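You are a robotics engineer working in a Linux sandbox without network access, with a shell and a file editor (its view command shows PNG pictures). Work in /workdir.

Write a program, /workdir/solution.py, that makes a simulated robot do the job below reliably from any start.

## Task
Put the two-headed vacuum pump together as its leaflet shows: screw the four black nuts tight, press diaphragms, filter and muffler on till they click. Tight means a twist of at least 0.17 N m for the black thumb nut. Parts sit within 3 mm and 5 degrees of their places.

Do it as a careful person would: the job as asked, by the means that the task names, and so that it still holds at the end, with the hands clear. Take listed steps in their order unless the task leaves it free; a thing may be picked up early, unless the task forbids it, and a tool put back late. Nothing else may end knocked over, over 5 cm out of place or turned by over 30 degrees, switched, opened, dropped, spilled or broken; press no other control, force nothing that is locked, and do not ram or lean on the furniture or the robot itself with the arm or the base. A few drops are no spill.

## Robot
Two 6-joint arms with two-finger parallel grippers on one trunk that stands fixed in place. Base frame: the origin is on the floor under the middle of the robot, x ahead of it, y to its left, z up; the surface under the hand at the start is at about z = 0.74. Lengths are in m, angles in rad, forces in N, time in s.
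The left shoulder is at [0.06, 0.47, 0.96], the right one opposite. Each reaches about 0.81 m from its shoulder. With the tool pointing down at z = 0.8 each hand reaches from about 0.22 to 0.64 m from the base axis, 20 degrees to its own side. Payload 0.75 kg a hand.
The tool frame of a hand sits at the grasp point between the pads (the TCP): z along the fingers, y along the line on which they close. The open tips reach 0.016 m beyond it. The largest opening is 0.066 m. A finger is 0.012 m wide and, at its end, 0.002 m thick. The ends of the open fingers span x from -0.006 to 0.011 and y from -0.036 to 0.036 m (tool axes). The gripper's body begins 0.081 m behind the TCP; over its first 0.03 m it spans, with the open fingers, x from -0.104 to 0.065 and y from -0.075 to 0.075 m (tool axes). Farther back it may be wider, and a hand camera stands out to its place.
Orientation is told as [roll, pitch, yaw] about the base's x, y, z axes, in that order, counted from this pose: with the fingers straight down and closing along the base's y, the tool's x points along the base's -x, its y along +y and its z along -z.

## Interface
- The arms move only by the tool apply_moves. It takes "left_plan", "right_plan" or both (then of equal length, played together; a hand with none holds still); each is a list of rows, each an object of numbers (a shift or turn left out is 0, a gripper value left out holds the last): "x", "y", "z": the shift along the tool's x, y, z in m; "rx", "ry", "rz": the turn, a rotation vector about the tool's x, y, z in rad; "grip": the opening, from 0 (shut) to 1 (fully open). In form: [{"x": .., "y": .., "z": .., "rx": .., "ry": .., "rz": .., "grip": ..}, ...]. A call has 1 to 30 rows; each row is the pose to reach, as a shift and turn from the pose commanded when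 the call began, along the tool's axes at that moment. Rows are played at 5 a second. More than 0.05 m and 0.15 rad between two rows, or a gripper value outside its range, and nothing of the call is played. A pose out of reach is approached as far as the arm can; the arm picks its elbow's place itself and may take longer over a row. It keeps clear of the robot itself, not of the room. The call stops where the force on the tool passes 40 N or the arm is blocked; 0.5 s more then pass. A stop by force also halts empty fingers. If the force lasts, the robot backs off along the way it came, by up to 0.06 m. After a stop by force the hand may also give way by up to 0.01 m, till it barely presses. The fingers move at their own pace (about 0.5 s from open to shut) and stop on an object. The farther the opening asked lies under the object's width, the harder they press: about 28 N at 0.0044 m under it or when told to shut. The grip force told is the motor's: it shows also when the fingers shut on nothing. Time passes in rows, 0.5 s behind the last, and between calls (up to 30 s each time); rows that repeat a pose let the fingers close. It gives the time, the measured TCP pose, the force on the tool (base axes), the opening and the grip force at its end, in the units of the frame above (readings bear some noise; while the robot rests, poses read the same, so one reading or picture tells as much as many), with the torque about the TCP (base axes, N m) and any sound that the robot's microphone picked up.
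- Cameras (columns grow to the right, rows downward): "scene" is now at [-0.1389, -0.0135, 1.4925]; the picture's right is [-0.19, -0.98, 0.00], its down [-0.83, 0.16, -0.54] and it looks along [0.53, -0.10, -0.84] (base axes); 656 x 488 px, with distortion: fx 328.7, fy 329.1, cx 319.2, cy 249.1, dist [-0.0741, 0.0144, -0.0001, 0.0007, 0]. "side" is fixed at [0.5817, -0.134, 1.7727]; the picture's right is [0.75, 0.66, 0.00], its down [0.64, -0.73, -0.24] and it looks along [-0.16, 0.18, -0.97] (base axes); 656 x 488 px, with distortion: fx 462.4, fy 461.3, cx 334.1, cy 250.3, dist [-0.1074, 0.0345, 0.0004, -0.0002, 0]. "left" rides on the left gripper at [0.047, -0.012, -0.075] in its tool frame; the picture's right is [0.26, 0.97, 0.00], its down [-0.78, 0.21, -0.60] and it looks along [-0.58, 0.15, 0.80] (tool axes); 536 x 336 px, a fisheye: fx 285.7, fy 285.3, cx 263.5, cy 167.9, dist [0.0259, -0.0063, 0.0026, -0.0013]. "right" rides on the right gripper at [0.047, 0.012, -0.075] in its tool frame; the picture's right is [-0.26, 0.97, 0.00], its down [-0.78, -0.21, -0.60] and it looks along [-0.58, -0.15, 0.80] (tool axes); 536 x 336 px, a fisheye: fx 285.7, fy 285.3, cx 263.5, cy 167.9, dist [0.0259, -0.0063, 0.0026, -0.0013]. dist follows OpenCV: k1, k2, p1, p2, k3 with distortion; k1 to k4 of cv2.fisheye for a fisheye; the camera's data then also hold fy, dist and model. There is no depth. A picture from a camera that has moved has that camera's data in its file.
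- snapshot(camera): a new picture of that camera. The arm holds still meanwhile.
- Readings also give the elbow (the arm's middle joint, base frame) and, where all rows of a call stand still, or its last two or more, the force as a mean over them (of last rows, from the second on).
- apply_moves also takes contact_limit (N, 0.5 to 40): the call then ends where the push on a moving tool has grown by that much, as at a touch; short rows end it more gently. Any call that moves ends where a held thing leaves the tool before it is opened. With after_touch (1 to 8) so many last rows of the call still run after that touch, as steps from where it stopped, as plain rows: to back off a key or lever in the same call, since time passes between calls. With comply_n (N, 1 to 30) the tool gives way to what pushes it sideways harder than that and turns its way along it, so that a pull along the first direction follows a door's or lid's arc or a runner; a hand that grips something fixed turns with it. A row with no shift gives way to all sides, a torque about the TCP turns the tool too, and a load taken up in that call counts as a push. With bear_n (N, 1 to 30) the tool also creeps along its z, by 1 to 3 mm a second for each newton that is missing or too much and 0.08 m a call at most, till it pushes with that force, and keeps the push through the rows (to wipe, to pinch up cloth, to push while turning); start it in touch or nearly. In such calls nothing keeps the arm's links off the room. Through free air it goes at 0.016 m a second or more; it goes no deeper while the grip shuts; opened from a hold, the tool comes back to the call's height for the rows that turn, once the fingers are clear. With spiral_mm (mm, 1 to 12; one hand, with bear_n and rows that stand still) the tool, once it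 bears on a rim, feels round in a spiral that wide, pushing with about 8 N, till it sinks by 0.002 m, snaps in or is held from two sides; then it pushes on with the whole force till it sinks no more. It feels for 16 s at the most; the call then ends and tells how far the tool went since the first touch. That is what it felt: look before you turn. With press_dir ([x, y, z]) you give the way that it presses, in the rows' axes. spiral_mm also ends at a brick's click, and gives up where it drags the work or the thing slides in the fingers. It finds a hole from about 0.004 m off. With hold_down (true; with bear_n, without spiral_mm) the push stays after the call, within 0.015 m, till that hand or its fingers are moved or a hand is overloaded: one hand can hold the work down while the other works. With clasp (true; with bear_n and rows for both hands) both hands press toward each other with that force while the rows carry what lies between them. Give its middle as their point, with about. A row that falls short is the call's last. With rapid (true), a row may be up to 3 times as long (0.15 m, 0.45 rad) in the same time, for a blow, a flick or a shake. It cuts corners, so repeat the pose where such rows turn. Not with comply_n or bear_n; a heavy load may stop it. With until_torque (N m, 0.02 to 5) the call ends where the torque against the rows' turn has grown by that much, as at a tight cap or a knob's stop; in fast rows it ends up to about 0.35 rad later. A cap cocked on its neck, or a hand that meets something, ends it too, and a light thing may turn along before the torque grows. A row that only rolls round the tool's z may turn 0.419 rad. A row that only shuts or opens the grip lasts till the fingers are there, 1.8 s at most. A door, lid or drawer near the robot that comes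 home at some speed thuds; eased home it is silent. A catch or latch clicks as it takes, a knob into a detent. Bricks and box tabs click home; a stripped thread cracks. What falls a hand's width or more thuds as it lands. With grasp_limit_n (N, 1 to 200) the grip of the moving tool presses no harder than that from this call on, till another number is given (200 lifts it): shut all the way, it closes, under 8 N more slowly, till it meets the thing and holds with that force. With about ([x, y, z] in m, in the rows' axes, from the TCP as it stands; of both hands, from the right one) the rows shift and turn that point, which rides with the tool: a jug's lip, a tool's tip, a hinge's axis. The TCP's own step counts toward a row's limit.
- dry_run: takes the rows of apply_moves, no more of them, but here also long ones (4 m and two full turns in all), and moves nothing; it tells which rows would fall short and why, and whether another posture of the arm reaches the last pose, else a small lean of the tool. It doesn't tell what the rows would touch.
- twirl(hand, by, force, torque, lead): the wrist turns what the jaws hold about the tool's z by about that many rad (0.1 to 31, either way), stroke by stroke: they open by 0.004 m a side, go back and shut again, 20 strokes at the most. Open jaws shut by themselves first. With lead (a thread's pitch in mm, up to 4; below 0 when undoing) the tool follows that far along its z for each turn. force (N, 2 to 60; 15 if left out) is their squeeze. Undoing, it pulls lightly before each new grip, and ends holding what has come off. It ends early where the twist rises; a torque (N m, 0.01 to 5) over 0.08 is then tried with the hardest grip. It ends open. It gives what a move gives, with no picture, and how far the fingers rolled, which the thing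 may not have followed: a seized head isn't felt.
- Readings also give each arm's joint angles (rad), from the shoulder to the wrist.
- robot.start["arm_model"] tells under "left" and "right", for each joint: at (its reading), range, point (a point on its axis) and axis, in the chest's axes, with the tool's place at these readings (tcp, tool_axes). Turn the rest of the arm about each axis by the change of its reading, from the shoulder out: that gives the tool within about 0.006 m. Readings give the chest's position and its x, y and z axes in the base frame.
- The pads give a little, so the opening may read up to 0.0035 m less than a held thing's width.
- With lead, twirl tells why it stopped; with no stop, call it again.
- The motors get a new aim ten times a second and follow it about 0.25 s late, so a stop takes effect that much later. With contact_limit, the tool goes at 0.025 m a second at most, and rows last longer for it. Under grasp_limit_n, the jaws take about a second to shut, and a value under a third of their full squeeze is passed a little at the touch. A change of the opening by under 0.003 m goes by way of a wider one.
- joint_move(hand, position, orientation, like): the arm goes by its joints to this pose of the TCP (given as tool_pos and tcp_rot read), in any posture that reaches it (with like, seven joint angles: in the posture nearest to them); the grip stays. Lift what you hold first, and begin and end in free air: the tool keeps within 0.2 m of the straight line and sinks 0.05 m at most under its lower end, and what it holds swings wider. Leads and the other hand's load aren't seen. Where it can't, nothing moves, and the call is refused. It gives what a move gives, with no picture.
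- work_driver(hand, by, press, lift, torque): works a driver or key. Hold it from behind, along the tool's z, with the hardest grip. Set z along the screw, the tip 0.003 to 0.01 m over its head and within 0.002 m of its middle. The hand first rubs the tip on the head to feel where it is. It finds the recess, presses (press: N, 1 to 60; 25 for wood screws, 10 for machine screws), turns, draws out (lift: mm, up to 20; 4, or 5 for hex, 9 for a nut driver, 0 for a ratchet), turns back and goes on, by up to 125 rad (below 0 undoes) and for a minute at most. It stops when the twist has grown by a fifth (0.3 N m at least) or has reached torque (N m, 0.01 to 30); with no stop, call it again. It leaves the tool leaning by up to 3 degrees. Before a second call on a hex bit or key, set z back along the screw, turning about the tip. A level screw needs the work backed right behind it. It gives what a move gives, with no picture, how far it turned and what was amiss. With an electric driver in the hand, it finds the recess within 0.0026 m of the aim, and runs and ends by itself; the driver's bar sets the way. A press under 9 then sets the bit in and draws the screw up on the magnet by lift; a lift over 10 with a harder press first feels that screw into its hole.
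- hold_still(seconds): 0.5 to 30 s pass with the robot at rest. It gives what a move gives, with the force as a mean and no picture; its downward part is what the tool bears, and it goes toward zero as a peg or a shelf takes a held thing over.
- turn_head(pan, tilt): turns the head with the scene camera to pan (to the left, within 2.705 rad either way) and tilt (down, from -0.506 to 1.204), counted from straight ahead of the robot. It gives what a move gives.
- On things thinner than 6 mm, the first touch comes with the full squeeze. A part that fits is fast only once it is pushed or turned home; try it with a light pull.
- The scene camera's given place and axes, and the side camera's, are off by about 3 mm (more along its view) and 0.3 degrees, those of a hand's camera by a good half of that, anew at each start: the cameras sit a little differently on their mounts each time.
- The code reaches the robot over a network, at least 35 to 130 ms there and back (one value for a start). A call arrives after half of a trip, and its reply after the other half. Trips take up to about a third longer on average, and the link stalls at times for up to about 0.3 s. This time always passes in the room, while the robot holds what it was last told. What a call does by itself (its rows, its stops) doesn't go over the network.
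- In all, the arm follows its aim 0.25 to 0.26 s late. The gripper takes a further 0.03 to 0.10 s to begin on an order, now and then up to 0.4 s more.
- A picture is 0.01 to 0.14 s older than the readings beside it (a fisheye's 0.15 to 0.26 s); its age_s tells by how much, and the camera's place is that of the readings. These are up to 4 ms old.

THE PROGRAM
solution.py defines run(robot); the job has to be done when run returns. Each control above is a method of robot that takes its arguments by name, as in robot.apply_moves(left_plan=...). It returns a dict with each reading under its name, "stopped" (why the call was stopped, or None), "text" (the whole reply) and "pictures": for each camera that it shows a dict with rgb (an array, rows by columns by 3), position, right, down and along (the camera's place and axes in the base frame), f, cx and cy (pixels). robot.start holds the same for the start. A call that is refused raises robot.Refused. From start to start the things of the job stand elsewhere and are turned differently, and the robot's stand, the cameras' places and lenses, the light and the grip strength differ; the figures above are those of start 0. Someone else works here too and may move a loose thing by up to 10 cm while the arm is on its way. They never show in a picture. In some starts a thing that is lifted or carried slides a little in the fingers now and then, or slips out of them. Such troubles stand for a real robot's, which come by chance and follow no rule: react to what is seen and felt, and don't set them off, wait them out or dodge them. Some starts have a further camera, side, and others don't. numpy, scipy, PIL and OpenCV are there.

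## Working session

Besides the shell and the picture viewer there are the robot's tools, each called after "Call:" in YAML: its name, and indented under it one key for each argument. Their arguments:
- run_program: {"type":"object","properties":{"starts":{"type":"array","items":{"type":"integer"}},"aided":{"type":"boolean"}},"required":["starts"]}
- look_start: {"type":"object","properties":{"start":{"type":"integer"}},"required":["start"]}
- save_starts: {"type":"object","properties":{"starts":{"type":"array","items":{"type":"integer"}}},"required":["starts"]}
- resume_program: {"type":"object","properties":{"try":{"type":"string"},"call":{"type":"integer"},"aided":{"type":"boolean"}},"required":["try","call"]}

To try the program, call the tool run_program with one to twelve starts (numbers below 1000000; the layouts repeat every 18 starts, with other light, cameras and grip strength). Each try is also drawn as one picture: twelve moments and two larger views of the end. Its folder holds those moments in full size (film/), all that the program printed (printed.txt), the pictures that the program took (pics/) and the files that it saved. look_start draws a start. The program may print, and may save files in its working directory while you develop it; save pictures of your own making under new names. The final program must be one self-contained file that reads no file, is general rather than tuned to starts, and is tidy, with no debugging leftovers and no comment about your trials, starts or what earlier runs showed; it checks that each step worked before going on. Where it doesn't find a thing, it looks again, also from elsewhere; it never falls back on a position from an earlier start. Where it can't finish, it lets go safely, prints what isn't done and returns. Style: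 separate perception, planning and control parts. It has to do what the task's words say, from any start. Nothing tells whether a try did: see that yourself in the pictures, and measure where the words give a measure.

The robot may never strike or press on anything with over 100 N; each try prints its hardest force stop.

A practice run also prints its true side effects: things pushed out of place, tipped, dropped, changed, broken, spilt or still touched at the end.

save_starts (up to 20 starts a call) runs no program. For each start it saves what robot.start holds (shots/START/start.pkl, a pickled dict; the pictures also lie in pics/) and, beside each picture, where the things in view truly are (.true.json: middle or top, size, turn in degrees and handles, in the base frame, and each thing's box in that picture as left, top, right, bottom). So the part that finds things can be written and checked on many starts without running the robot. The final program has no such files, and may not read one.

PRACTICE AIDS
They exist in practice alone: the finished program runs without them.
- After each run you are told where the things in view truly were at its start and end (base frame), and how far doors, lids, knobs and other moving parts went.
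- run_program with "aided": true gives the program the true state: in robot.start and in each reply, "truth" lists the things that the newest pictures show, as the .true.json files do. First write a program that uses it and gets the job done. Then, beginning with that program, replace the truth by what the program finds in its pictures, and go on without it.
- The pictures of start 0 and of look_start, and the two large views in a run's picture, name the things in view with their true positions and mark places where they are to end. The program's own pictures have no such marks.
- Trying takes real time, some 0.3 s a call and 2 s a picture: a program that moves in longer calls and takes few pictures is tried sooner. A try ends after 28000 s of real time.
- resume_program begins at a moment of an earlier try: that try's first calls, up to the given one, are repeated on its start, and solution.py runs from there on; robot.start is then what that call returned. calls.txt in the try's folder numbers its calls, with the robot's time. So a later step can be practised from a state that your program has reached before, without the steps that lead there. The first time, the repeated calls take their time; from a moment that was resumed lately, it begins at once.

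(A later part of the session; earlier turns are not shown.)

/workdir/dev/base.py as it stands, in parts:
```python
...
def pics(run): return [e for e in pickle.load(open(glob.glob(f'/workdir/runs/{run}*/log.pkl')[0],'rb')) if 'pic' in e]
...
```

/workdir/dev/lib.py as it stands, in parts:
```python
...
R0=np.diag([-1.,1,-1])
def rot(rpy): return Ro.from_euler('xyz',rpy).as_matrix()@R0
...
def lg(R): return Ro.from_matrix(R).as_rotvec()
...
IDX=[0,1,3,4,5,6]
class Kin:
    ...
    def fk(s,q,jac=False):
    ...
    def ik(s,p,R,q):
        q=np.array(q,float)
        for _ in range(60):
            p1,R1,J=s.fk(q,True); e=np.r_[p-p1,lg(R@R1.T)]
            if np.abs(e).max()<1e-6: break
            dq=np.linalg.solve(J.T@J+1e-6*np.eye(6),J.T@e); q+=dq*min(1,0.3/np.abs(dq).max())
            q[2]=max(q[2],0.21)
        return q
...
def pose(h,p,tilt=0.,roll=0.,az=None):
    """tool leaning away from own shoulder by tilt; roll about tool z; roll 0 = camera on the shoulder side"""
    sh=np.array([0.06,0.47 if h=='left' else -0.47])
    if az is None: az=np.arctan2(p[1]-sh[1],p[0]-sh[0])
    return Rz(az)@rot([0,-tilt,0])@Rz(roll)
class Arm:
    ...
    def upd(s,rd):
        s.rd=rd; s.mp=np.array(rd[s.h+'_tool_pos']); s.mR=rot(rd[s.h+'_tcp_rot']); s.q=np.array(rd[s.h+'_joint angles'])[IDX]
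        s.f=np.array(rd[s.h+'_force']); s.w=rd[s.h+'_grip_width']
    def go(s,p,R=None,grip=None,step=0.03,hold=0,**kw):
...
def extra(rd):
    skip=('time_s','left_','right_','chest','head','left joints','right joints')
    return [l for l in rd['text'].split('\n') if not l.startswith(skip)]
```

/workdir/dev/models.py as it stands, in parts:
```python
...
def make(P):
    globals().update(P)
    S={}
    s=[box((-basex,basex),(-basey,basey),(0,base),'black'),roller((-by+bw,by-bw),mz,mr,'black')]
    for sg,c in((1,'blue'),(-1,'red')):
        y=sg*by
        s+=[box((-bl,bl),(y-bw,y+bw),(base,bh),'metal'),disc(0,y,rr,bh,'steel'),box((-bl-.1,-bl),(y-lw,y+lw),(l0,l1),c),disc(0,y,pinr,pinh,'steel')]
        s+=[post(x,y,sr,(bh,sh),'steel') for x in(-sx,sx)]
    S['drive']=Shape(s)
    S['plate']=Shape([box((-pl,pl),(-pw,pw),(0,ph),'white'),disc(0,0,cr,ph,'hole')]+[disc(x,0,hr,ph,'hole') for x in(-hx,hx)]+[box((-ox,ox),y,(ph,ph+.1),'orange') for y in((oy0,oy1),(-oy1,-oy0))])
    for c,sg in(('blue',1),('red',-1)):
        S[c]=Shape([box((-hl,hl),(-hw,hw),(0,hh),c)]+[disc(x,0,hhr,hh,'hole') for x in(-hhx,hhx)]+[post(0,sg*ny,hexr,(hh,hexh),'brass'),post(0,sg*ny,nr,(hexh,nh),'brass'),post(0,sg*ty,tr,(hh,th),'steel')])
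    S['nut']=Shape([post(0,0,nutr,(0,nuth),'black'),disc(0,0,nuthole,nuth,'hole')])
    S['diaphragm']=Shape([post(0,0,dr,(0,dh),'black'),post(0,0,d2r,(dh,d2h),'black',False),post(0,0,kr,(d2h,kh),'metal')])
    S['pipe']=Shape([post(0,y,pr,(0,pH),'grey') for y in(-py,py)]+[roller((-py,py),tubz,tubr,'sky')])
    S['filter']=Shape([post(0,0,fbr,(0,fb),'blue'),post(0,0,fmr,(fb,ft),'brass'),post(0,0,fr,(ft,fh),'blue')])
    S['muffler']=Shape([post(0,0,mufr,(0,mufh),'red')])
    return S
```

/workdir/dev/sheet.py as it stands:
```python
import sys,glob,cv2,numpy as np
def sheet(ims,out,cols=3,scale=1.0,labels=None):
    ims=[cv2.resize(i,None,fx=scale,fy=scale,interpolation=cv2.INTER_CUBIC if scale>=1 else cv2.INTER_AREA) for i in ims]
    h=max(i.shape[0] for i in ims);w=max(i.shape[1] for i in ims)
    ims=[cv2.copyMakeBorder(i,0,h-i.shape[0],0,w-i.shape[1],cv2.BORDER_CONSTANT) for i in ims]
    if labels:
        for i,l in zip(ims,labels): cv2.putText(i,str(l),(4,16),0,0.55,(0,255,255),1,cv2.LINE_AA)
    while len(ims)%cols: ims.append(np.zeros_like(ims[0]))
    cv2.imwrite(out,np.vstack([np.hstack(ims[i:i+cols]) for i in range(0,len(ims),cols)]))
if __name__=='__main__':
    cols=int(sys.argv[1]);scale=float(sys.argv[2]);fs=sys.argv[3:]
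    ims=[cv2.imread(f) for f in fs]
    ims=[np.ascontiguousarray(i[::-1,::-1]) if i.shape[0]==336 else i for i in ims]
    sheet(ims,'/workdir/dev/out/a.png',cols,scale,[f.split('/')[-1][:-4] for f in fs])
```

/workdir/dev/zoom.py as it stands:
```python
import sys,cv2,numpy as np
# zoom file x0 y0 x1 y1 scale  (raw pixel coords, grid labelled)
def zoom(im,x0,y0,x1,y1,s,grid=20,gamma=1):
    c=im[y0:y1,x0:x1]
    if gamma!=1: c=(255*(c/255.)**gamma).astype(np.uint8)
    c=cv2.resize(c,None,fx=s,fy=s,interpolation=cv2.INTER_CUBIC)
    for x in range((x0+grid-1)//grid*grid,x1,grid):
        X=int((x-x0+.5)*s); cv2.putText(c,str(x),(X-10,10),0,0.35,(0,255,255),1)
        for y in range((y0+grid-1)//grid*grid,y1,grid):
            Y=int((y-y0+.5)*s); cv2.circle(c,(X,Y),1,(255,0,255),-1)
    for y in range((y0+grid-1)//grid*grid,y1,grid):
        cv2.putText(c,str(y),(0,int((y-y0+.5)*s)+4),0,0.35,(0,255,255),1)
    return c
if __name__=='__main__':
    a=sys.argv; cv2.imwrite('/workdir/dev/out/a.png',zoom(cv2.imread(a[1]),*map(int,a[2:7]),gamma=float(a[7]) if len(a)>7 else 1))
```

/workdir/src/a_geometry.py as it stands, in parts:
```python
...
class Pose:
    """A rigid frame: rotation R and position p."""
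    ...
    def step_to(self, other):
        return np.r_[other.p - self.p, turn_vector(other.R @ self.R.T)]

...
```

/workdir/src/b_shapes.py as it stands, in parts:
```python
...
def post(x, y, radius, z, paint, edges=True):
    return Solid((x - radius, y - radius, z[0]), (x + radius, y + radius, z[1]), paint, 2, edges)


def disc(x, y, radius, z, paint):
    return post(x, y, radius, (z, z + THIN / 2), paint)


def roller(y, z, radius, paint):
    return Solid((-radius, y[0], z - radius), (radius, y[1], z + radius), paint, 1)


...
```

View /workdir/dev/out/a.png

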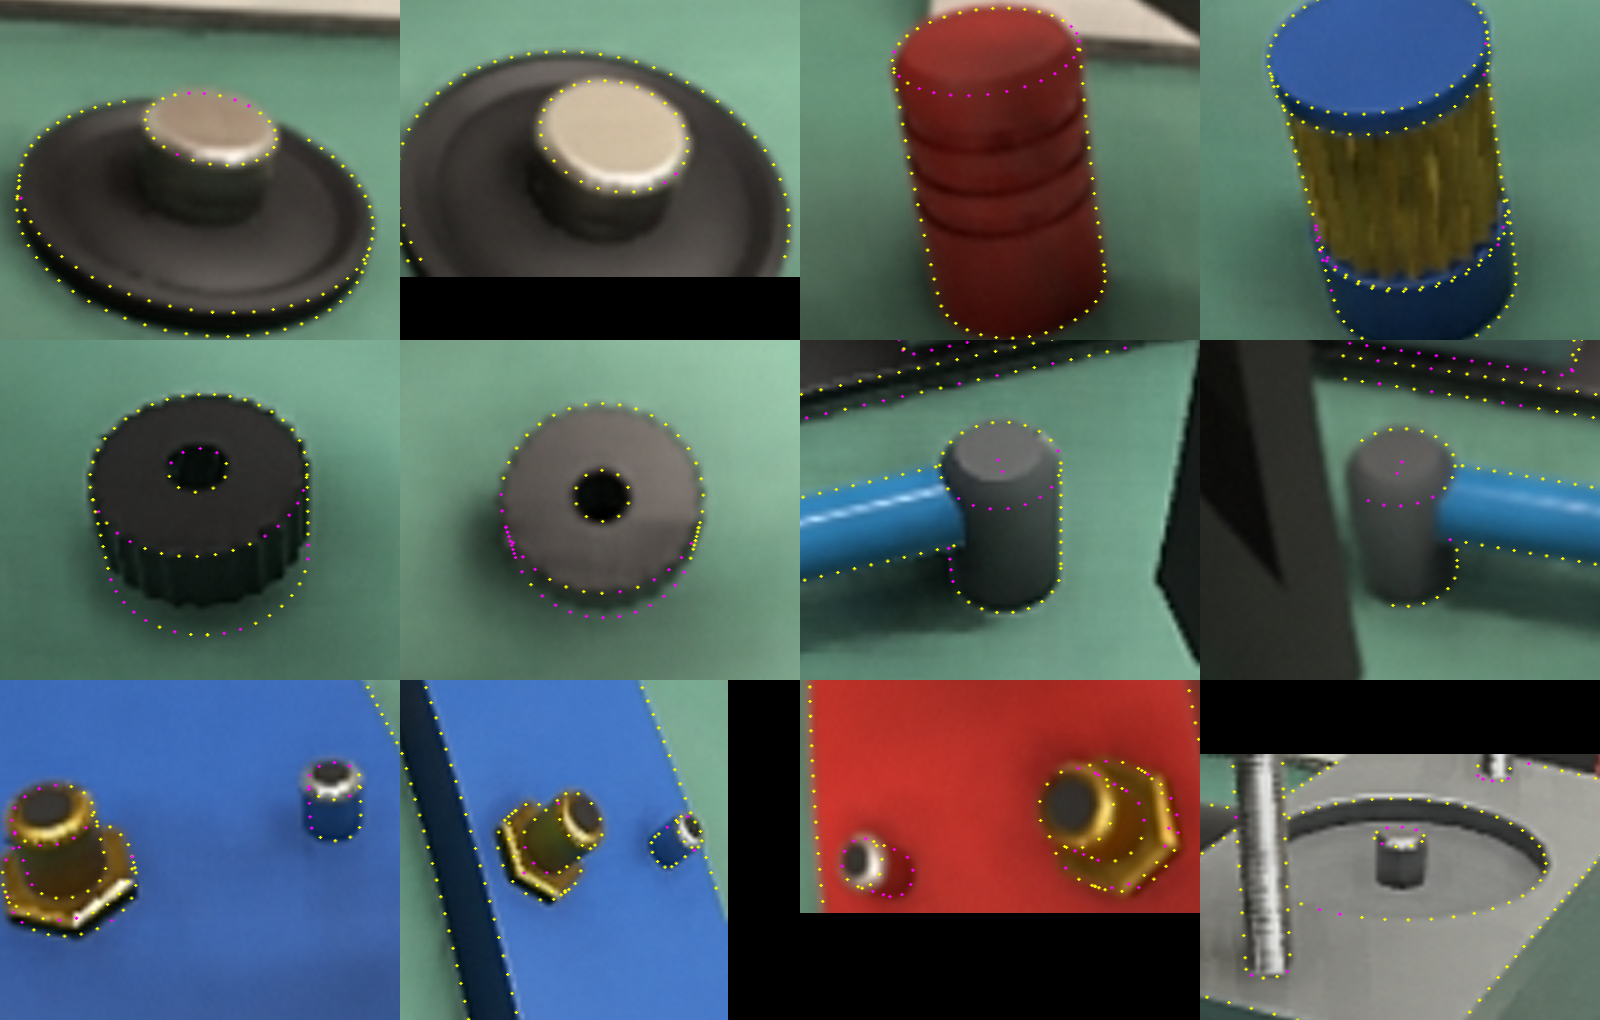

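```bash
cd /workdir/dev; python3 - <<'EOF'
import re,json
s=open('models.py').read()
s=s.replace("post(0,sg*ty,tr,(hh,th),'steel')])","post(0,sg*ty,tr,(hh,th),'steel',False),disc(0,sg*ny,nhole,nh2,'hole'),disc(0,sg*ty,thole,th2,'hole')])")
s=s.replace("post(0,0,nutr,(0,nuth),'black'),","post(0,0,8,(0,nut0),'black',False),post(0,0,nutr,(nut0,nuth),'black'),")
s=s.replace("post(0,0,d2r,(dh,d2h),'black',False),post(0,0,kr,(d2h,kh),'metal')","post(0,0,kr,(dh,kh),'black',False),disc(0,0,kr,kh,'metal')")
s=s.replace("[roller((-py,py),tubz,tubr,'sky')]","[disc(0,y,ptr,ptz,'grey') for y in(-py,py)]+[roller((-py,py),tubz,tubr,'sky')]")
s=s.replace("post(0,0,mufr,(0,mufh),'red')","post(0,0,mufr,(0,mufh),'red')")
open('models.py','w').write(s)
P=json.load(open('P.json'));P.update(nhole=3.,nh2=24.5,thole=1.9,th2=19.3,nut0=4.5,ptr=6.3,ptz=25.5,pH=22.5,th=19.);P.pop('d2r');P.pop('d2h');json.dump(P,open('P.json','w'))
EOF
python3 calib2.py th; python3 calib.py 0 | awk '{print}' | cut -c1-170 | sed -n '8p;20p;26p;39p;41p'
```

```text
5 0.6283080369692526 23785.008243018245
4 0.20343139242006303 23004.184743800677
3 0.2700431793062467 21673.39089618376
2 0.19798418242779686 19264.954600654757
2 0.10830408863512113 19384.93238018173
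{'by': 70.25, 'bh': 64.88, 'bw': 27.98, 'bl': 49.86, 'base': 5.89, 'basex': 53.91, 'basey': 105.19, 'sx': 40.09, 'sr': 2.92, 'sh': 98.43, 'rr': 22.88, 'mr': 27.79, 'mz': 36.33, 'lw': 23.17, 'l0': 14.41, 'l1': 50.9, 'pinr': 3.86, 'pinh': 67.68, 'pw': 28.08, 'pl': 50.14, 'ph': 9.54, 'hx': 39.98, 'hr': 3.44, 'cr': 9.48, 'oy0': 14.16, 'oy1': 21.83, 'ox': 11.84, 'hw': 28.02, 'hl': 49.99, 'hh': 11.19, 'hhx': 40.04, 'hhr': 3.69, 'ny': 16.06, 'nr': 4.81, 'nh': 23.44, 'hexr': 7.72, 'hexh': 14.24, 'ty': -16.19, 'tr': 3.01, 'th': 19.0, 'nutr': 11.72, 'nuth': 14.36, 'nuthole': 3.15, 'dr': 21.88, 'dh': 3.53, 'kr': 7.85, 'kh': 13.2, 'd2r': 11.0, 'd2h': 7.0, 'py': 54.06, 'pr': 8.44, 'pH': 22.41, 'tubr': 5.73, 'tubz': 17.08, 'fr': 11.86, 'fh': 38.48, 'fb': 11.45, 'fbr': 11.76, 'ft': 35.79, 'fmr': 11.39, 'mufr': 10.12, 'mufh': 29.72, 'nhole': 2.79, 'nh2': 25.06, 'thole': 1.75, 'th2': 19.86, 'nut0': 5.33, 'ptr': 6.0, 'ptz': 25.61}
7 l [ 0.69  0.75  1.28 -0.    1.1  -0.  ] dp [-2.9 -3.   2.2] dr [-1.2 -1.   2.1] pla37:1.00 red205:0.88 dia33:0.94 nut71:0.72 dri375:0.72 0.27 0.35
19 r [ 0.72  0.66  1.44  0.    1.02 -0.  ] dp [-0.1 -0.3 -0.7] dr [-2.3 -0.2 -1.4] blu228:0.96 pla60:1.00 nut35:0.86 nut69:0.78 dri561:0.74 0.38 0.27
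25 l [ 0.49  0.97  1.03  0.01  0.59 -0.01] dp [-3.4 -0.4  2.7] dr [-1.9 -0.5  1.7] pla91:0.93 dia111:0.96 muf80:0.78 dri27:0.81 0.19 0.16
38 r [ 0.91  0.68  1.41 -0.    0.83  0.8 ] dp [ 1.  -0.2 -2. ] dr [-1.9  0.2 -1.3] pip120:0.88 nut31:0.90 nut70:0.89 nut28:0.93 dri602:0.85 0.31 0.23
40 r [ 0.88  0.48  1.91 -0.    0.43  0.  ] dp [-0.2  0.7 -2.4] dr [-1.4  0.8 -0.7] pla68:0.88 pla42:1.00 pip148:0.84 nut31:0.77 nut78:0.86 nut38:0.82 dri465:0.75 0.26 0.2
```

```bash
cd /workdir/dev; cat > errm.py <<'EOF'
from base import *
import lib
st=pickle.load(open('/workdir/shots/0/start.pkl','rb'))
E=pics('003')+pics('005')[5:]
E=[e for e in E if e['pic']['model']=='fisheye']
F=pickle.load(open('fits.pkl','rb'))
for h in('left','right'):
    K=lib.Kin(st,h);rows=[]
    for e,f in zip(E,F):
        if e['h']!=h: continue
        tool=Pose(e['mp'],e['mR']); d=tool.step_to(Pose(f[0],f[1])); p,R,J=K.fk(e['q'],True)
        rows.append((d,J,R,e['q']))
    W=np.r_[[1e3]*3,[200]*3]
    def reg(name,fun):
        A=np.vstack([fun(J,R,q)*W[:,None] for d,J,R,q in rows]);b=np.concatenate([d*W for d,J,R,q in rows])
        x=np.linalg.solve(A.T@A+1e2*np.eye(A.shape[1]),A.T@b);r=(A@x-b).reshape(-1,6)
        print(h,name,'rms mm',r[:,:3].std(0).round(2),'deg',np.degrees(r[:,3:].std(0)/200).round(2),'x',(x*1e3).round(1))
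    Z=np.zeros((3,3))
    tf=lambda R:np.block([[R,Z],[Z,R]])
    grav=lambda J,R:np.hstack([J[:,1:3]*J[2,1:3],J[:,3:5]*J[2,3:5]*5])
    reg('const',lambda J,R,q:np.eye(6))
    reg('tool',lambda J,R,q:tf(R))
    reg('joint',lambda J,R,q:J)
    reg('joint+mount',lambda J,R,q:np.hstack([J,tf(R)[:,:3]]))
    reg('joint+mount+grav',lambda J,R,q:np.hstack([J,tf(R)[:,:3],grav(J,R)]))
    reg('joint+tool+grav+const',lambda J,R,q:np.hstack([J,tf(R),grav(J,R),np.eye(6)]))
    reg('joint+tool+grav+const+gain',lambda J,R,q:np.hstack([J,tf(R),grav(J,R),np.eye(6),J*(q-[.6,.8,1,0,1.1,0])]))
EOF
python3 errm.py
```

```text
left const rms mm [1.09 1.41 0.92] deg [0.35 0.42 0.12] x [ -2.9  -1.8   2.8 -26.5 -12.8  33.6]
left tool rms mm [1.53 1.46 1.1 ] deg [0.42 0.63 0.19] x [  1.   -2.7  -3.    4.5 -23.3 -36.1]
left joint rms mm [1.6  1.89 1.76] deg [0.21 0.24 0.08] x [  3.2 -18.3  26.4   8.3 -29.   35.2]
left joint+mount rms mm [0.69 1.37 0.79] deg [0.18 0.24 0.08] x [  3.   -4.8  11.3   8.5 -31.7  35.    4.1  -0.1  -3.5]
left joint+mount+grav rms mm [0.6  1.3  0.87] deg [0.18 0.2  0.08] x [  3.1  -8.9   6.5   8.6 -31.3  35.1   3.9  -0.   -2.2  -1.4 -20.8 -74.   -6.7]
left joint+tool+grav+const rms mm [0.45 0.3  0.76] deg [0.09 0.17 0.08] x [ -2.1 -10.6  -7.3   3.6 -21.5  17.9   2.6   0.5  -2.1  -4.6  -0.5 -17.9  -9.9  -2.4 -22.7  -6.   -6.4  -0.5  -4.4  -2.4   9.9  -5. ]
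left joint+tool+grav+const+gain rms mm [0.44 0.29 0.76] deg [0.09 0.17 0.08] x [ -2.3  -9.6  -7.1   3.7 -19.7  17.9   2.6   0.5  -2.2  -4.5  -0.5 -17.9  -5.1  -6.7 -24.   -1.4  -6.2  -0.8  -4.9  -2.7   9.3  -5.1   0.1   0.8  -1.5 -30.6  -3.5  -0.3]
right const rms mm [0.77 1.46 1.16] deg [0.5  0.49 0.47] x [ -0.2  -0.2  -1.7 -36.5   6.6 -28.6]
right tool rms mm [0.93 1.38 1.12] deg [0.35 0.91 0.57] x [ 0.6  0.2  1.6 28.  22.9 25.8]
right joint rms mm [1.02 0.91 0.45] deg [0.17 0.12 0.09] x [ 11.2  17.4 -29.3 -36.7  37.3  53. ]
right joint+mount rms mm [0.77 0.79 0.56] deg [0.18 0.12 0.09] x [  9.2  13.1 -21.7 -36.3  34.9  50.9  -1.4   1.2   0.3]
right joint+mount+grav rms mm [0.57 0.77 0.63] deg [0.17 0.12 0.09] x [  9.    1.6  -4.6 -36.4  36.1  50.7  -1.1   1.3   0.2 -24.1  66.5   6.7  -3.7]
right joint+tool+grav+const rms mm [0.25 0.36 0.39] deg [0.14 0.11 0.09] x [ 10.1 -21.9   4.2 -34.   32.1  29.2  -0.1   1.2  -1.1   1.8  -1.2  29.2 -30.2  31.1 -11.9   3.8   3.6   1.5  -6.2  -5.7   4.8   7.5]
right joint+tool+grav+const+gain rms mm [0.27 0.35 0.35] deg [0.09 0.1  0.08] x [ 10.  -27.6  -4.8 -33.2  33.7  29.5  -0.2   1.2  -1.    0.9  -1.2  29.5 -39.5  13.8   1.8  22.    2.3   0.6  -7.6 -10.2   8.    8.6  -3.9  -3.1  -1.2  -0.5 -11.3  -1. ]
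```

```bash
cd /workdir
cat > solution.py <<'EOF'
import sys,time; sys.path.insert(0,'/workdir/dev')
from lib import *
def run(robot):
    t0=time.time()
    log=[];rng=np.random.default_rng(0)
    L=Arm(robot,'left',log);Rr=Arm(robot,'right',log)
    for A in (L,Rr):
        sg=1 if A.h=='left' else -1
        A.verbose=False
        A.go([0.3,sg*0.33,1.0],rot([0,0,0]))
    for A in (L,Rr):
        sg=1 if A.h=='left' else -1
        for p,t in(([0.53,sg*0.09,0.91],0.45),([0.40,sg*0.15,0.86],0.1)):
            R=pose(A.h,p,t); A.go(np.array(p)+[0,0,0.02],R)
            e=Ro.from_matrix(R@R0).as_euler('xyz')
            r=robot.joint_move(hand=A.h,position=p,orientation=list(map(float,e))); A.upd(r); A.p=np.array(p);A.R=R
            print(A.h,'jm',A.mp-A.p,lg(A.mR@R.T),extra(r),r['time_s'])
            q0=A.k.ik(A.p,A.R,A.q)
            log.append(dict(h=A.h,qc=q0,rd={k:v for k,v in r.items() if k!='pictures'}))
            for i in range(16):
                qc=q0+rng.uniform(-1,1,6)*[0.02,0.06,0.05,0.04,0.04,0.04]-[0,0.03,0,0,0,0]
                A.go(*A.k.fk(qc),hold=2); log[-1]['qc']=qc
        A.go([0.3,sg*0.33,1.0],rot([0,0,0]))
    pickle.dump((robot.start['arm_model'],robot.start['chest position'],log),open('log.pkl','wb'))
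    print('real',time.time()-t0)
EOF
```

```text
(no output)
```

Call:
run_program:
  starts: [0,1,2]
  aided: true

```text
start 0: the program ran to its end; ended at 106 s after 76 calls; force stops 0; side effects: none; picture: runs/006_start0/film.png
truly, at the start (base frame, m): valve plate middle [0.576, 0.18, 0.745], turned -80.0 degrees; blue pump head middle [0.501, -0.281, 0.752], turned -69.0 degrees; valve plate middle [0.539, -0.185, 0.745], turned -87.0 degrees; red pump head middle [0.451, 0.224, 0.752], turned -92.0 degrees; link pipe middle [0.443, -0.018, 0.753], turned -90.0 degrees; pump diaphragm middle [0.668, 0.145, 0.747], turned -90.0 degrees; black thumb nut middle [0.367, 0.07, 0.747], turned -114.0 degrees; black thumb nut middle [0.449, 0.145, 0.747], turned -57.0 degrees; pump diaphragm middle [0.662, -0.094, 0.747], turned -116.0 degrees; black thumb nut middle [0.361, -0.104, 0.747], turned -77.0 degrees; black thumb nut middle [0.425, -0.155, 0.747], turned -90.0 degrees; inlet filter middle [0.649, -0.21, 0.76], turned -104.0 degrees; exhaust muffler middle [0.664, 0.228, 0.755], turned -58.0 degrees; pump drive middle [0.54, -0.025, 0.79], turned -90.0 degrees
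truly, at the end (base frame, m): valve plate middle [0.576, 0.18, 0.745], turned -80.0 degrees; blue pump head middle [0.501, -0.281, 0.752], turned -69.0 degrees; valve plate middle [0.539, -0.185, 0.745], turned -87.0 degrees; red pump head middle [0.451, 0.224, 0.752], turned -92.0 degrees; link pipe middle [0.443, -0.018, 0.753], turned -90.0 degrees; pump diaphragm middle [0.668, 0.145, 0.747], turned -90.0 degrees; black thumb nut middle [0.367, 0.07, 0.747], turned -114.0 degrees; black thumb nut middle [0.449, 0.145, 0.747], turned -57.0 degrees; pump diaphragm middle [0.662, -0.094, 0.747], turned -116.0 degrees; black thumb nut middle [0.361, -0.104, 0.747], turned -77.0 degrees; black thumb nut middle [0.425, -0.155, 0.747], turned -90.0 degrees; inlet filter middle [0.649, -0.21, 0.76], turned -104.0 degrees; exhaust muffler middle [0.664, 0.228, 0.755], turned -58.0 degrees; cup stem middle [0.56, -0.445, 0.769], turned 90.0 degrees; ejector silencer middle [0.43, -0.575, 0.754], turned -90.0 degrees; cup stem middle [0.56, -0.485, 0.769], turned 90.0 degrees
left jm [ 0.0002  0.002  -0.0034] [0.0057 0.0057 0.0033] [] 8.1
left jm [-0.001   0.0015 -0.0062] [0.0087 0.0137 0.0058] [] 32.6
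right jm [ 0.0001 -0.002  -0.0027] [-0.0063  0.0078 -0.0029] [] 59.6
right jm [-0.0011 -0.0011 -0.0043] [-0.0117  0.0096 -0.0013] [] 83.0
real 100.1233594417572

start 1: the program ran to its end; ended at 103 s after 76 calls; force stops 0; side effects: none; picture: runs/006_start1/film.png
truly, at the start (base frame, m): valve plate middle [0.532, 0.132, 0.745], turned -92.0 degrees; blue pump head middle [0.51, -0.309, 0.752], turned -103.0 degrees; valve plate middle [0.535, -0.211, 0.745], turned -70.0 degrees; red pump head middle [0.534, 0.237, 0.752], turned -82.0 degrees; link pipe middle [0.405, -0.034, 0.753], turned -84.0 degrees; pump diaphragm middle [0.668, 0.112, 0.747], turned -74.0 degrees; black thumb nut middle [0.366, 0.068, 0.747], turned -98.0 degrees; black thumb nut middle [0.439, 0.155, 0.747], turned -99.0 degrees; pump diaphragm middle [0.65, -0.146, 0.747], turned -109.0 degrees; black thumb nut middle [0.353, -0.056, 0.747], turned -96.0 degrees; black thumb nut middle [0.325, -0.123, 0.747], turned -89.0 degrees; inlet filter middle [0.616, -0.333, 0.76], turned -118.0 degrees; exhaust muffler middle [0.625, 0.212, 0.755], turned -84.0 degrees; pump drive middle [0.54, -0.025, 0.79], turned -90.0 degrees
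truly, at the end (base frame, m): valve plate middle [0.532, 0.132, 0.745], turned -92.0 degrees; blue pump head middle [0.51, -0.309, 0.752], turned -103.0 degrees; valve plate middle [0.535, -0.211, 0.745], turned -70.0 degrees; red pump head middle [0.534, 0.237, 0.752], turned -82.0 degrees; link pipe middle [0.405, -0.034, 0.753], turned -84.0 degrees; pump diaphragm middle [0.668, 0.112, 0.747], turned -74.0 degrees; black thumb nut middle [0.366, 0.068, 0.747], turned -98.0 degrees; black thumb nut middle [0.439, 0.155, 0.747], turned -99.0 degrees; pump diaphragm middle [0.65, -0.146, 0.747], turned -109.0 degrees; black thumb nut middle [0.353, -0.056, 0.747], turned -96.0 degrees; black thumb nut middle [0.325, -0.123, 0.747], turned -89.0 degrees; inlet filter middle [0.616, -0.333, 0.76], turned -118.0 degrees; exhaust muffler middle [0.625, 0.212, 0.755], turned -84.0 degrees; cup stem middle [0.56, -0.445, 0.769], turned 90.0 degrees; ejector silencer middle [0.43, -0.575, 0.754], turned -90.0 degrees; cup stem middle [0.56, -0.485, 0.769], turned 90.0 degrees
left jm [-0.0005  0.001  -0.003 ] [0.0042 0.0081 0.004 ] [] 7.6
left jm [-0.0008  0.0018 -0.0067] [0.0114 0.0181 0.0057] [] 31.6
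right jm [ 0.0002 -0.0015 -0.0022] [ 0.0004  0.0067 -0.0027] [] 58.1
right jm [ 0.     -0.0019 -0.0057] [-0.0109  0.0117 -0.0031] [] 80.8
real 105.7845516204834

start 2: the program ran to its end; ended at 107 s after 76 calls; force stops 0; side effects: none; picture: runs/006_start2/film.png
truly, at the start (base frame, m): valve plate middle [0.562, 0.126, 0.745], turned -87.0 degrees; blue pump head middle [0.536, -0.295, 0.752], turned -52.0 degrees; valve plate middle [0.559, -0.192, 0.745], turned -96.0 degrees; red pump head middle [0.555, 0.225, 0.752], turned -102.0 degrees; link pipe middle [0.419, -0.005, 0.753], turned -73.0 degrees; pump diaphragm middle [0.659, 0.138, 0.747], turned -66.0 degrees; black thumb nut middle [0.416, 0.098, 0.747], turned -106.0 degrees; black thumb nut middle [0.327, 0.085, 0.747], turned -85.0 degrees; pump diaphragm middle [0.658, -0.21, 0.747], turned -109.0 degrees; black thumb nut middle [0.35, -0.019, 0.747], turned -127.0 degrees; black thumb nut middle [0.416, -0.23, 0.747], turned -123.0 degrees; inlet filter middle [0.621, -0.306, 0.76], turned -91.0 degrees; exhaust muffler middle [0.699, 0.257, 0.755], turned -116.0 degrees; pump drive middle [0.54, -0.025, 0.79], turned -90.0 degrees
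truly, at the end (base frame, m): valve plate middle [0.562, 0.126, 0.745], turned -87.0 degrees; blue pump head middle [0.536, -0.295, 0.752], turned -52.0 degrees; valve plate middle [0.559, -0.192, 0.745], turned -96.0 degrees; red pump head middle [0.555, 0.225, 0.752], turned -102.0 degrees; link pipe middle [0.419, -0.005, 0.753], turned -73.0 degrees; pump diaphragm middle [0.659, 0.138, 0.747], turned -66.0 degrees; black thumb nut middle [0.416, 0.098, 0.747], turned -106.0 degrees; black thumb nut middle [0.327, 0.085, 0.747], turned -85.0 degrees; pump diaphragm middle [0.658, -0.21, 0.747], turned -109.0 degrees; black thumb nut middle [0.35, -0.019, 0.747], turned -127.0 degrees; black thumb nut middle [0.416, -0.23, 0.747], turned -123.0 degrees; inlet filter middle [0.621, -0.306, 0.76], turned -91.0 degrees; exhaust muffler middle [0.699, 0.257, 0.755], turned -116.0 degrees; cup stem middle [0.56, -0.445, 0.769], turned 90.0 degrees; ejector silencer middle [0.43, -0.575, 0.754], turned -90.0 degrees; cup stem middle [0.56, -0.485, 0.769], turned 90.0 degrees
left jm [-0.0006  0.0003 -0.0029] [ 0.0077  0.0066 -0.0032] [] 8.3
left jm [-0.0002  0.0015 -0.005 ] [0.0109 0.0117 0.0031] [] 33.1
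right jm [-0.0002 -0.0016 -0.0029] [-0.0049  0.0089 -0.002 ] [] 60.4
right jm [-0.0012 -0.0016 -0.0075] [-0.0136  0.0174 -0.0009] [] 83.8
real 106.41475653648376
```

```bash
cd /workdir; ls runs; cat > dev/an2.py <<'EOF'
from lib import *
import glob
for d in sorted(glob.glob('/workdir/runs/00[678]*')):
    am,ch,log=pickle.load(open(d+'/log.pkl','rb'))
    for h in('left','right'):
        K=Kin({'arm_model':am,'chest position':ch},h); L=[e for e in log if e['h']==h and 'qc' in e]
        for g in (L[:17],L[17:]):
            Q=np.array([np.array(e['rd'][h+'_joint angles'])[IDX] for e in g]); C=np.array([e['qc'] for e in g]); lag=(C-Q)[1:]*1e3; dq=np.diff(Q,axis=0)*1e3
            T=np.array([K.fk(q,True)[2].T@np.r_[e['rd'][h+'_force'],e['rd'][h+'_wrist_torque']] for q,e in zip(Q,g)])[1:]
            pe=np.array([K.fk(q)[0]-e['rd'][h+'_tool_pos'] for q,e in zip(Q,g)])*1e3
            s=''
            for j in range(6):
                a=lag[dq[:,j]>3,j];b=lag[dq[:,j]<-3,j]; k=np.polyfit(lag[:,j]*1e-3,T[:,j],1)[0]
                s+=f'| {a.mean():5.1f}~{a.std():.1f} {b.mean():5.1f}~{b.std():.1f} k{-k:4.0f}'
            print(d[-1],h[0],s,pe.mean(0).round(1),K.fk(Q[0],True)[2][2,1:3].round(2))
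EOF
cd dev; python3 an2.py
```

```text
002_start0
003_start0
004_start0
005_start0
006_start0
006_start1
006_start2
0 l |   2.0~0.7  -0.9~1.1 k 145|  -5.5~1.4 -50.3~1.8 k  82|  -0.9~3.5 -11.0~3.3 k 401|   4.3~2.6  -2.0~1.9 k  16|   0.6~3.9  -5.5~3.2 k -25|   1.4~3.7  -2.4~2.3 k   1 [-0. -0.  0.] [-0.6  -0.38]
0 l |   3.4~1.2  -2.4~1.0 k  97|  -2.9~1.6 -41.7~1.3 k  69|  -1.9~3.8 -10.5~3.6 k 459|   2.2~1.8  -2.9~4.2 k   4|   1.4~2.1  -1.6~3.2 k 218|   1.2~4.5  -1.3~2.5 k   1 [ 0.1 -0.  -0. ] [-0.47 -0.28]
0 r |   1.7~1.0  -2.5~1.0 k 113|  -3.7~2.1 -50.7~2.4 k  32|  -4.1~5.0 -13.5~6.3 k 383|   1.7~3.1  -1.2~2.0 k  22|   2.3~3.6  -3.1~5.8 k -35|   1.8~3.9  -3.9~2.9 k   2 [ 0.3 -0.1  0.2] [-0.6  -0.38]
0 r |   4.1~1.5  -1.9~1.8 k  85|  -1.7~1.1 -43.6~1.7 k  65|  -1.7~2.4 -14.3~2.9 k 391|   3.6~2.2  -3.0~2.8 k   0|   3.3~3.6  -2.9~1.8 k -27|   4.1~3.8  -2.2~2.2 k   6 [ 0.1 -0.1  0. ] [-0.47 -0.28]
1 l |   1.8~2.0  -1.2~2.1 k  61|  -5.7~1.9 -49.8~1.4 k 101|  -1.1~5.2 -15.6~3.3 k 304|   2.9~2.4  -3.1~4.0 k  11|   2.9~3.2  -4.6~3.6 k  58|   2.2~4.9  -0.6~3.3 k  -2 [ 0.1  0.  -0.2] [-0.6  -0.38]
1 l |   2.9~0.8  -3.0~1.6 k  77|  -2.9~1.9 -44.7~1.7 k  72|  -1.6~5.3 -10.8~4.8 k 314|   0.9~2.0  -0.5~2.5 k -13|   4.1~6.3  -4.0~3.0 k 193|   3.2~3.2  -2.9~2.3 k   9 [ 0.1 -0.1 -0. ] [-0.46 -0.28]
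1 r |   1.0~1.7  -2.4~2.3 k  95|  -7.0~2.9 -47.3~6.4 k  25|   4.5~4.0 -11.2~5.3 k 450|   1.9~3.7  -1.5~2.4 k   7|   0.6~3.9  -6.5~4.8 k  65|   0.5~4.4  -2.3~4.7 k   6 [ 0.1 -0.   0.2] [-0.6  -0.38]
1 r |   3.2~1.6  -1.9~1.3 k 105|  -4.5~2.4 -41.9~2.5 k  67|   2.8~1.7 -15.9~3.8 k 340|   1.7~2.4  -2.7~2.7 k  13|   3.4~3.3  -2.1~3.1 k  35|   3.3~2.1  -1.2~2.2 k   8 [ 0.1 -0.1  0. ] [-0.47 -0.28]
2 l |   2.9~1.5  -0.3~2.9 k  51|  -5.1~3.1 -47.3~3.4 k  94|   1.9~6.5 -15.1~7.3 k 240|   2.7~1.6  -3.2~3.8 k  17|  -2.4~6.9  -5.1~5.7 k   2|   3.0~3.0  -0.0~5.5 k   1 [ 0.1 -0.1 -0. ] [-0.6  -0.38]
2 l |   1.6~2.5  -1.5~3.6 k  39|  -1.4~5.5 -41.0~3.3 k  67|  -2.6~6.8 -18.5~5.7 k 235|   1.7~3.7  -0.0~1.3 k  34|   5.0~4.7   0.9~4.4 k 114|   2.6~2.4  -2.1~4.6 k   3 [ 0.1 -0.1 -0.1] [-0.47 -0.28]
2 r |   0.9~1.9  -2.2~2.0 k  17|  -1.0~8.2 -48.1~3.9 k  35|  -3.9~10.2 -19.7~9.9 k 166|   4.4~2.7  -0.8~3.2 k  21|   3.8~5.8  -5.5~4.9 k -75|   0.6~3.8  -3.6~3.8 k   3 [ 0.  -0.1 -0.1] [-0.6  -0.38]
2 r |   2.2~2.5  -4.4~3.1 k  47|  -2.6~5.0 -40.8~2.4 k  65|   1.0~4.4 -16.1~4.6 k 228|   2.2~2.1  -2.6~2.6 k  14|   2.1~3.0  -1.0~3.1 k -74|   2.0~6.3  -4.5~3.6 k   2 [ 0.1 -0.1  0. ] [-0.46 -0.28]
```

```bash
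cd /workdir; ls -la . src dev runs; wc -l src/* dev/*.py
```

```text
.:
total 40
drwxr-xr-x  8 agent agent 4096 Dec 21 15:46 .
drwxr-xr-x 22 root  root  4096 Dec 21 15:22 ..
drwxr-xr-x  4 agent agent 4096 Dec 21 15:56 dev
drwxr-xr-x  2 agent agent 4096 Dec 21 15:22 pics
drwxr-xr-x  9 agent agent 4096 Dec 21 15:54 runs
drwxr-xr-x 20 agent agent 4096 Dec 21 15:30 shots
-rw-r--r--  1 agent agent 1236 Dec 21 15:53 solution.py
drwxr-xr-x  2 agent agent 4096 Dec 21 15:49 src
drwxr-xr-x  3 agent agent 4096 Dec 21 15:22 start0

dev:
total 168
drwxr-xr-x 4 agent agent   4096 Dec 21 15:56 .
drwxr-xr-x 8 agent agent   4096 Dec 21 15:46 ..
-rw-r--r-- 1 agent agent   1765 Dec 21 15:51 P.json
drwxr-xr-x 2 agent agent   4096 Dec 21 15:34 __pycache__
-rw-r--r-- 1 agent agent    502 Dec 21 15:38 an1.py
-rw-r--r-- 1 agent agent    991 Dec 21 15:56 an2.py
-rw-r--r-- 1 agent agent   1223 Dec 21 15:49 base.py
-rw-r--r-- 1 agent agent   1408 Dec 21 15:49 calib.py
-rw-r--r-- 1 agent agent   2680 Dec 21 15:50 calib2.py
-rw-r--r-- 1 agent agent   1393 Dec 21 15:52 errm.py
-rw-r--r-- 1 agent agent   2230 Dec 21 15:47 fing.py
-rw-r--r-- 1 agent agent 100026 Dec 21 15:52 fits.pkl
-rw-r--r-- 1 agent agent   3730 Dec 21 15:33 lib.py
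-rw-r--r-- 1 agent agent   1999 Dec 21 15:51 models.py
drwxr-xr-x 2 agent agent   4096 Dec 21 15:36 out
-rw-r--r-- 1 agent agent    926 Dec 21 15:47 pnp0.py
-rw-r--r-- 1 agent agent    926 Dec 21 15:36 sheet.py
-rw-r--r-- 1 agent agent    834 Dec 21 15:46 zoom.py

runs:
total 36
drwxr-xr-x 9 agent agent 4096 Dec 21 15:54 .
drwxr-xr-x 8 agent agent 4096 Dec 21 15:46 ..
drwxr-xr-x 4 agent agent 4096 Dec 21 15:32 002_start0
drwxr-xr-x 4 agent agent 4096 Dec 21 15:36 003_start0
drwxr-xr-x 4 agent agent 4096 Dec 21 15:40 004_start0
drwxr-xr-x 4 agent agent 4096 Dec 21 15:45 005_start0
drwxr-xr-x 4 agent agent 4096 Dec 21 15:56 006_start0
drwxr-xr-x 4 agent agent 4096 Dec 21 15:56 006_start1
drwxr-xr-x 4 agent agent 4096 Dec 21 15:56 006_start2

src:
total 36
drwxr-xr-x 2 agent agent  4096 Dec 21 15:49 .
drwxr-xr-x 8 agent agent  4096 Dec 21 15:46 ..
-rw-r--r-- 1 agent agent  4320 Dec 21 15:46 a_geometry.py
-rw-r--r-- 1 agent agent  6684 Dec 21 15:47 b_shapes.py
-rw-r--r-- 1 agent agent 12010 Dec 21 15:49 d_perception.py
  131 src/a_geometry.py
  142 src/b_shapes.py
  238 src/d_perception.py
   12 dev/an1.py
   15 dev/an2.py
   18 dev/base.py
   25 dev/calib.py
   44 dev/calib2.py
   27 dev/errm.py
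   45 dev/fing.py
   71 dev/lib.py
   26 dev/models.py
   12 dev/pnp0.py
   14 dev/sheet.py
   15 dev/zoom.py
  835 total
```

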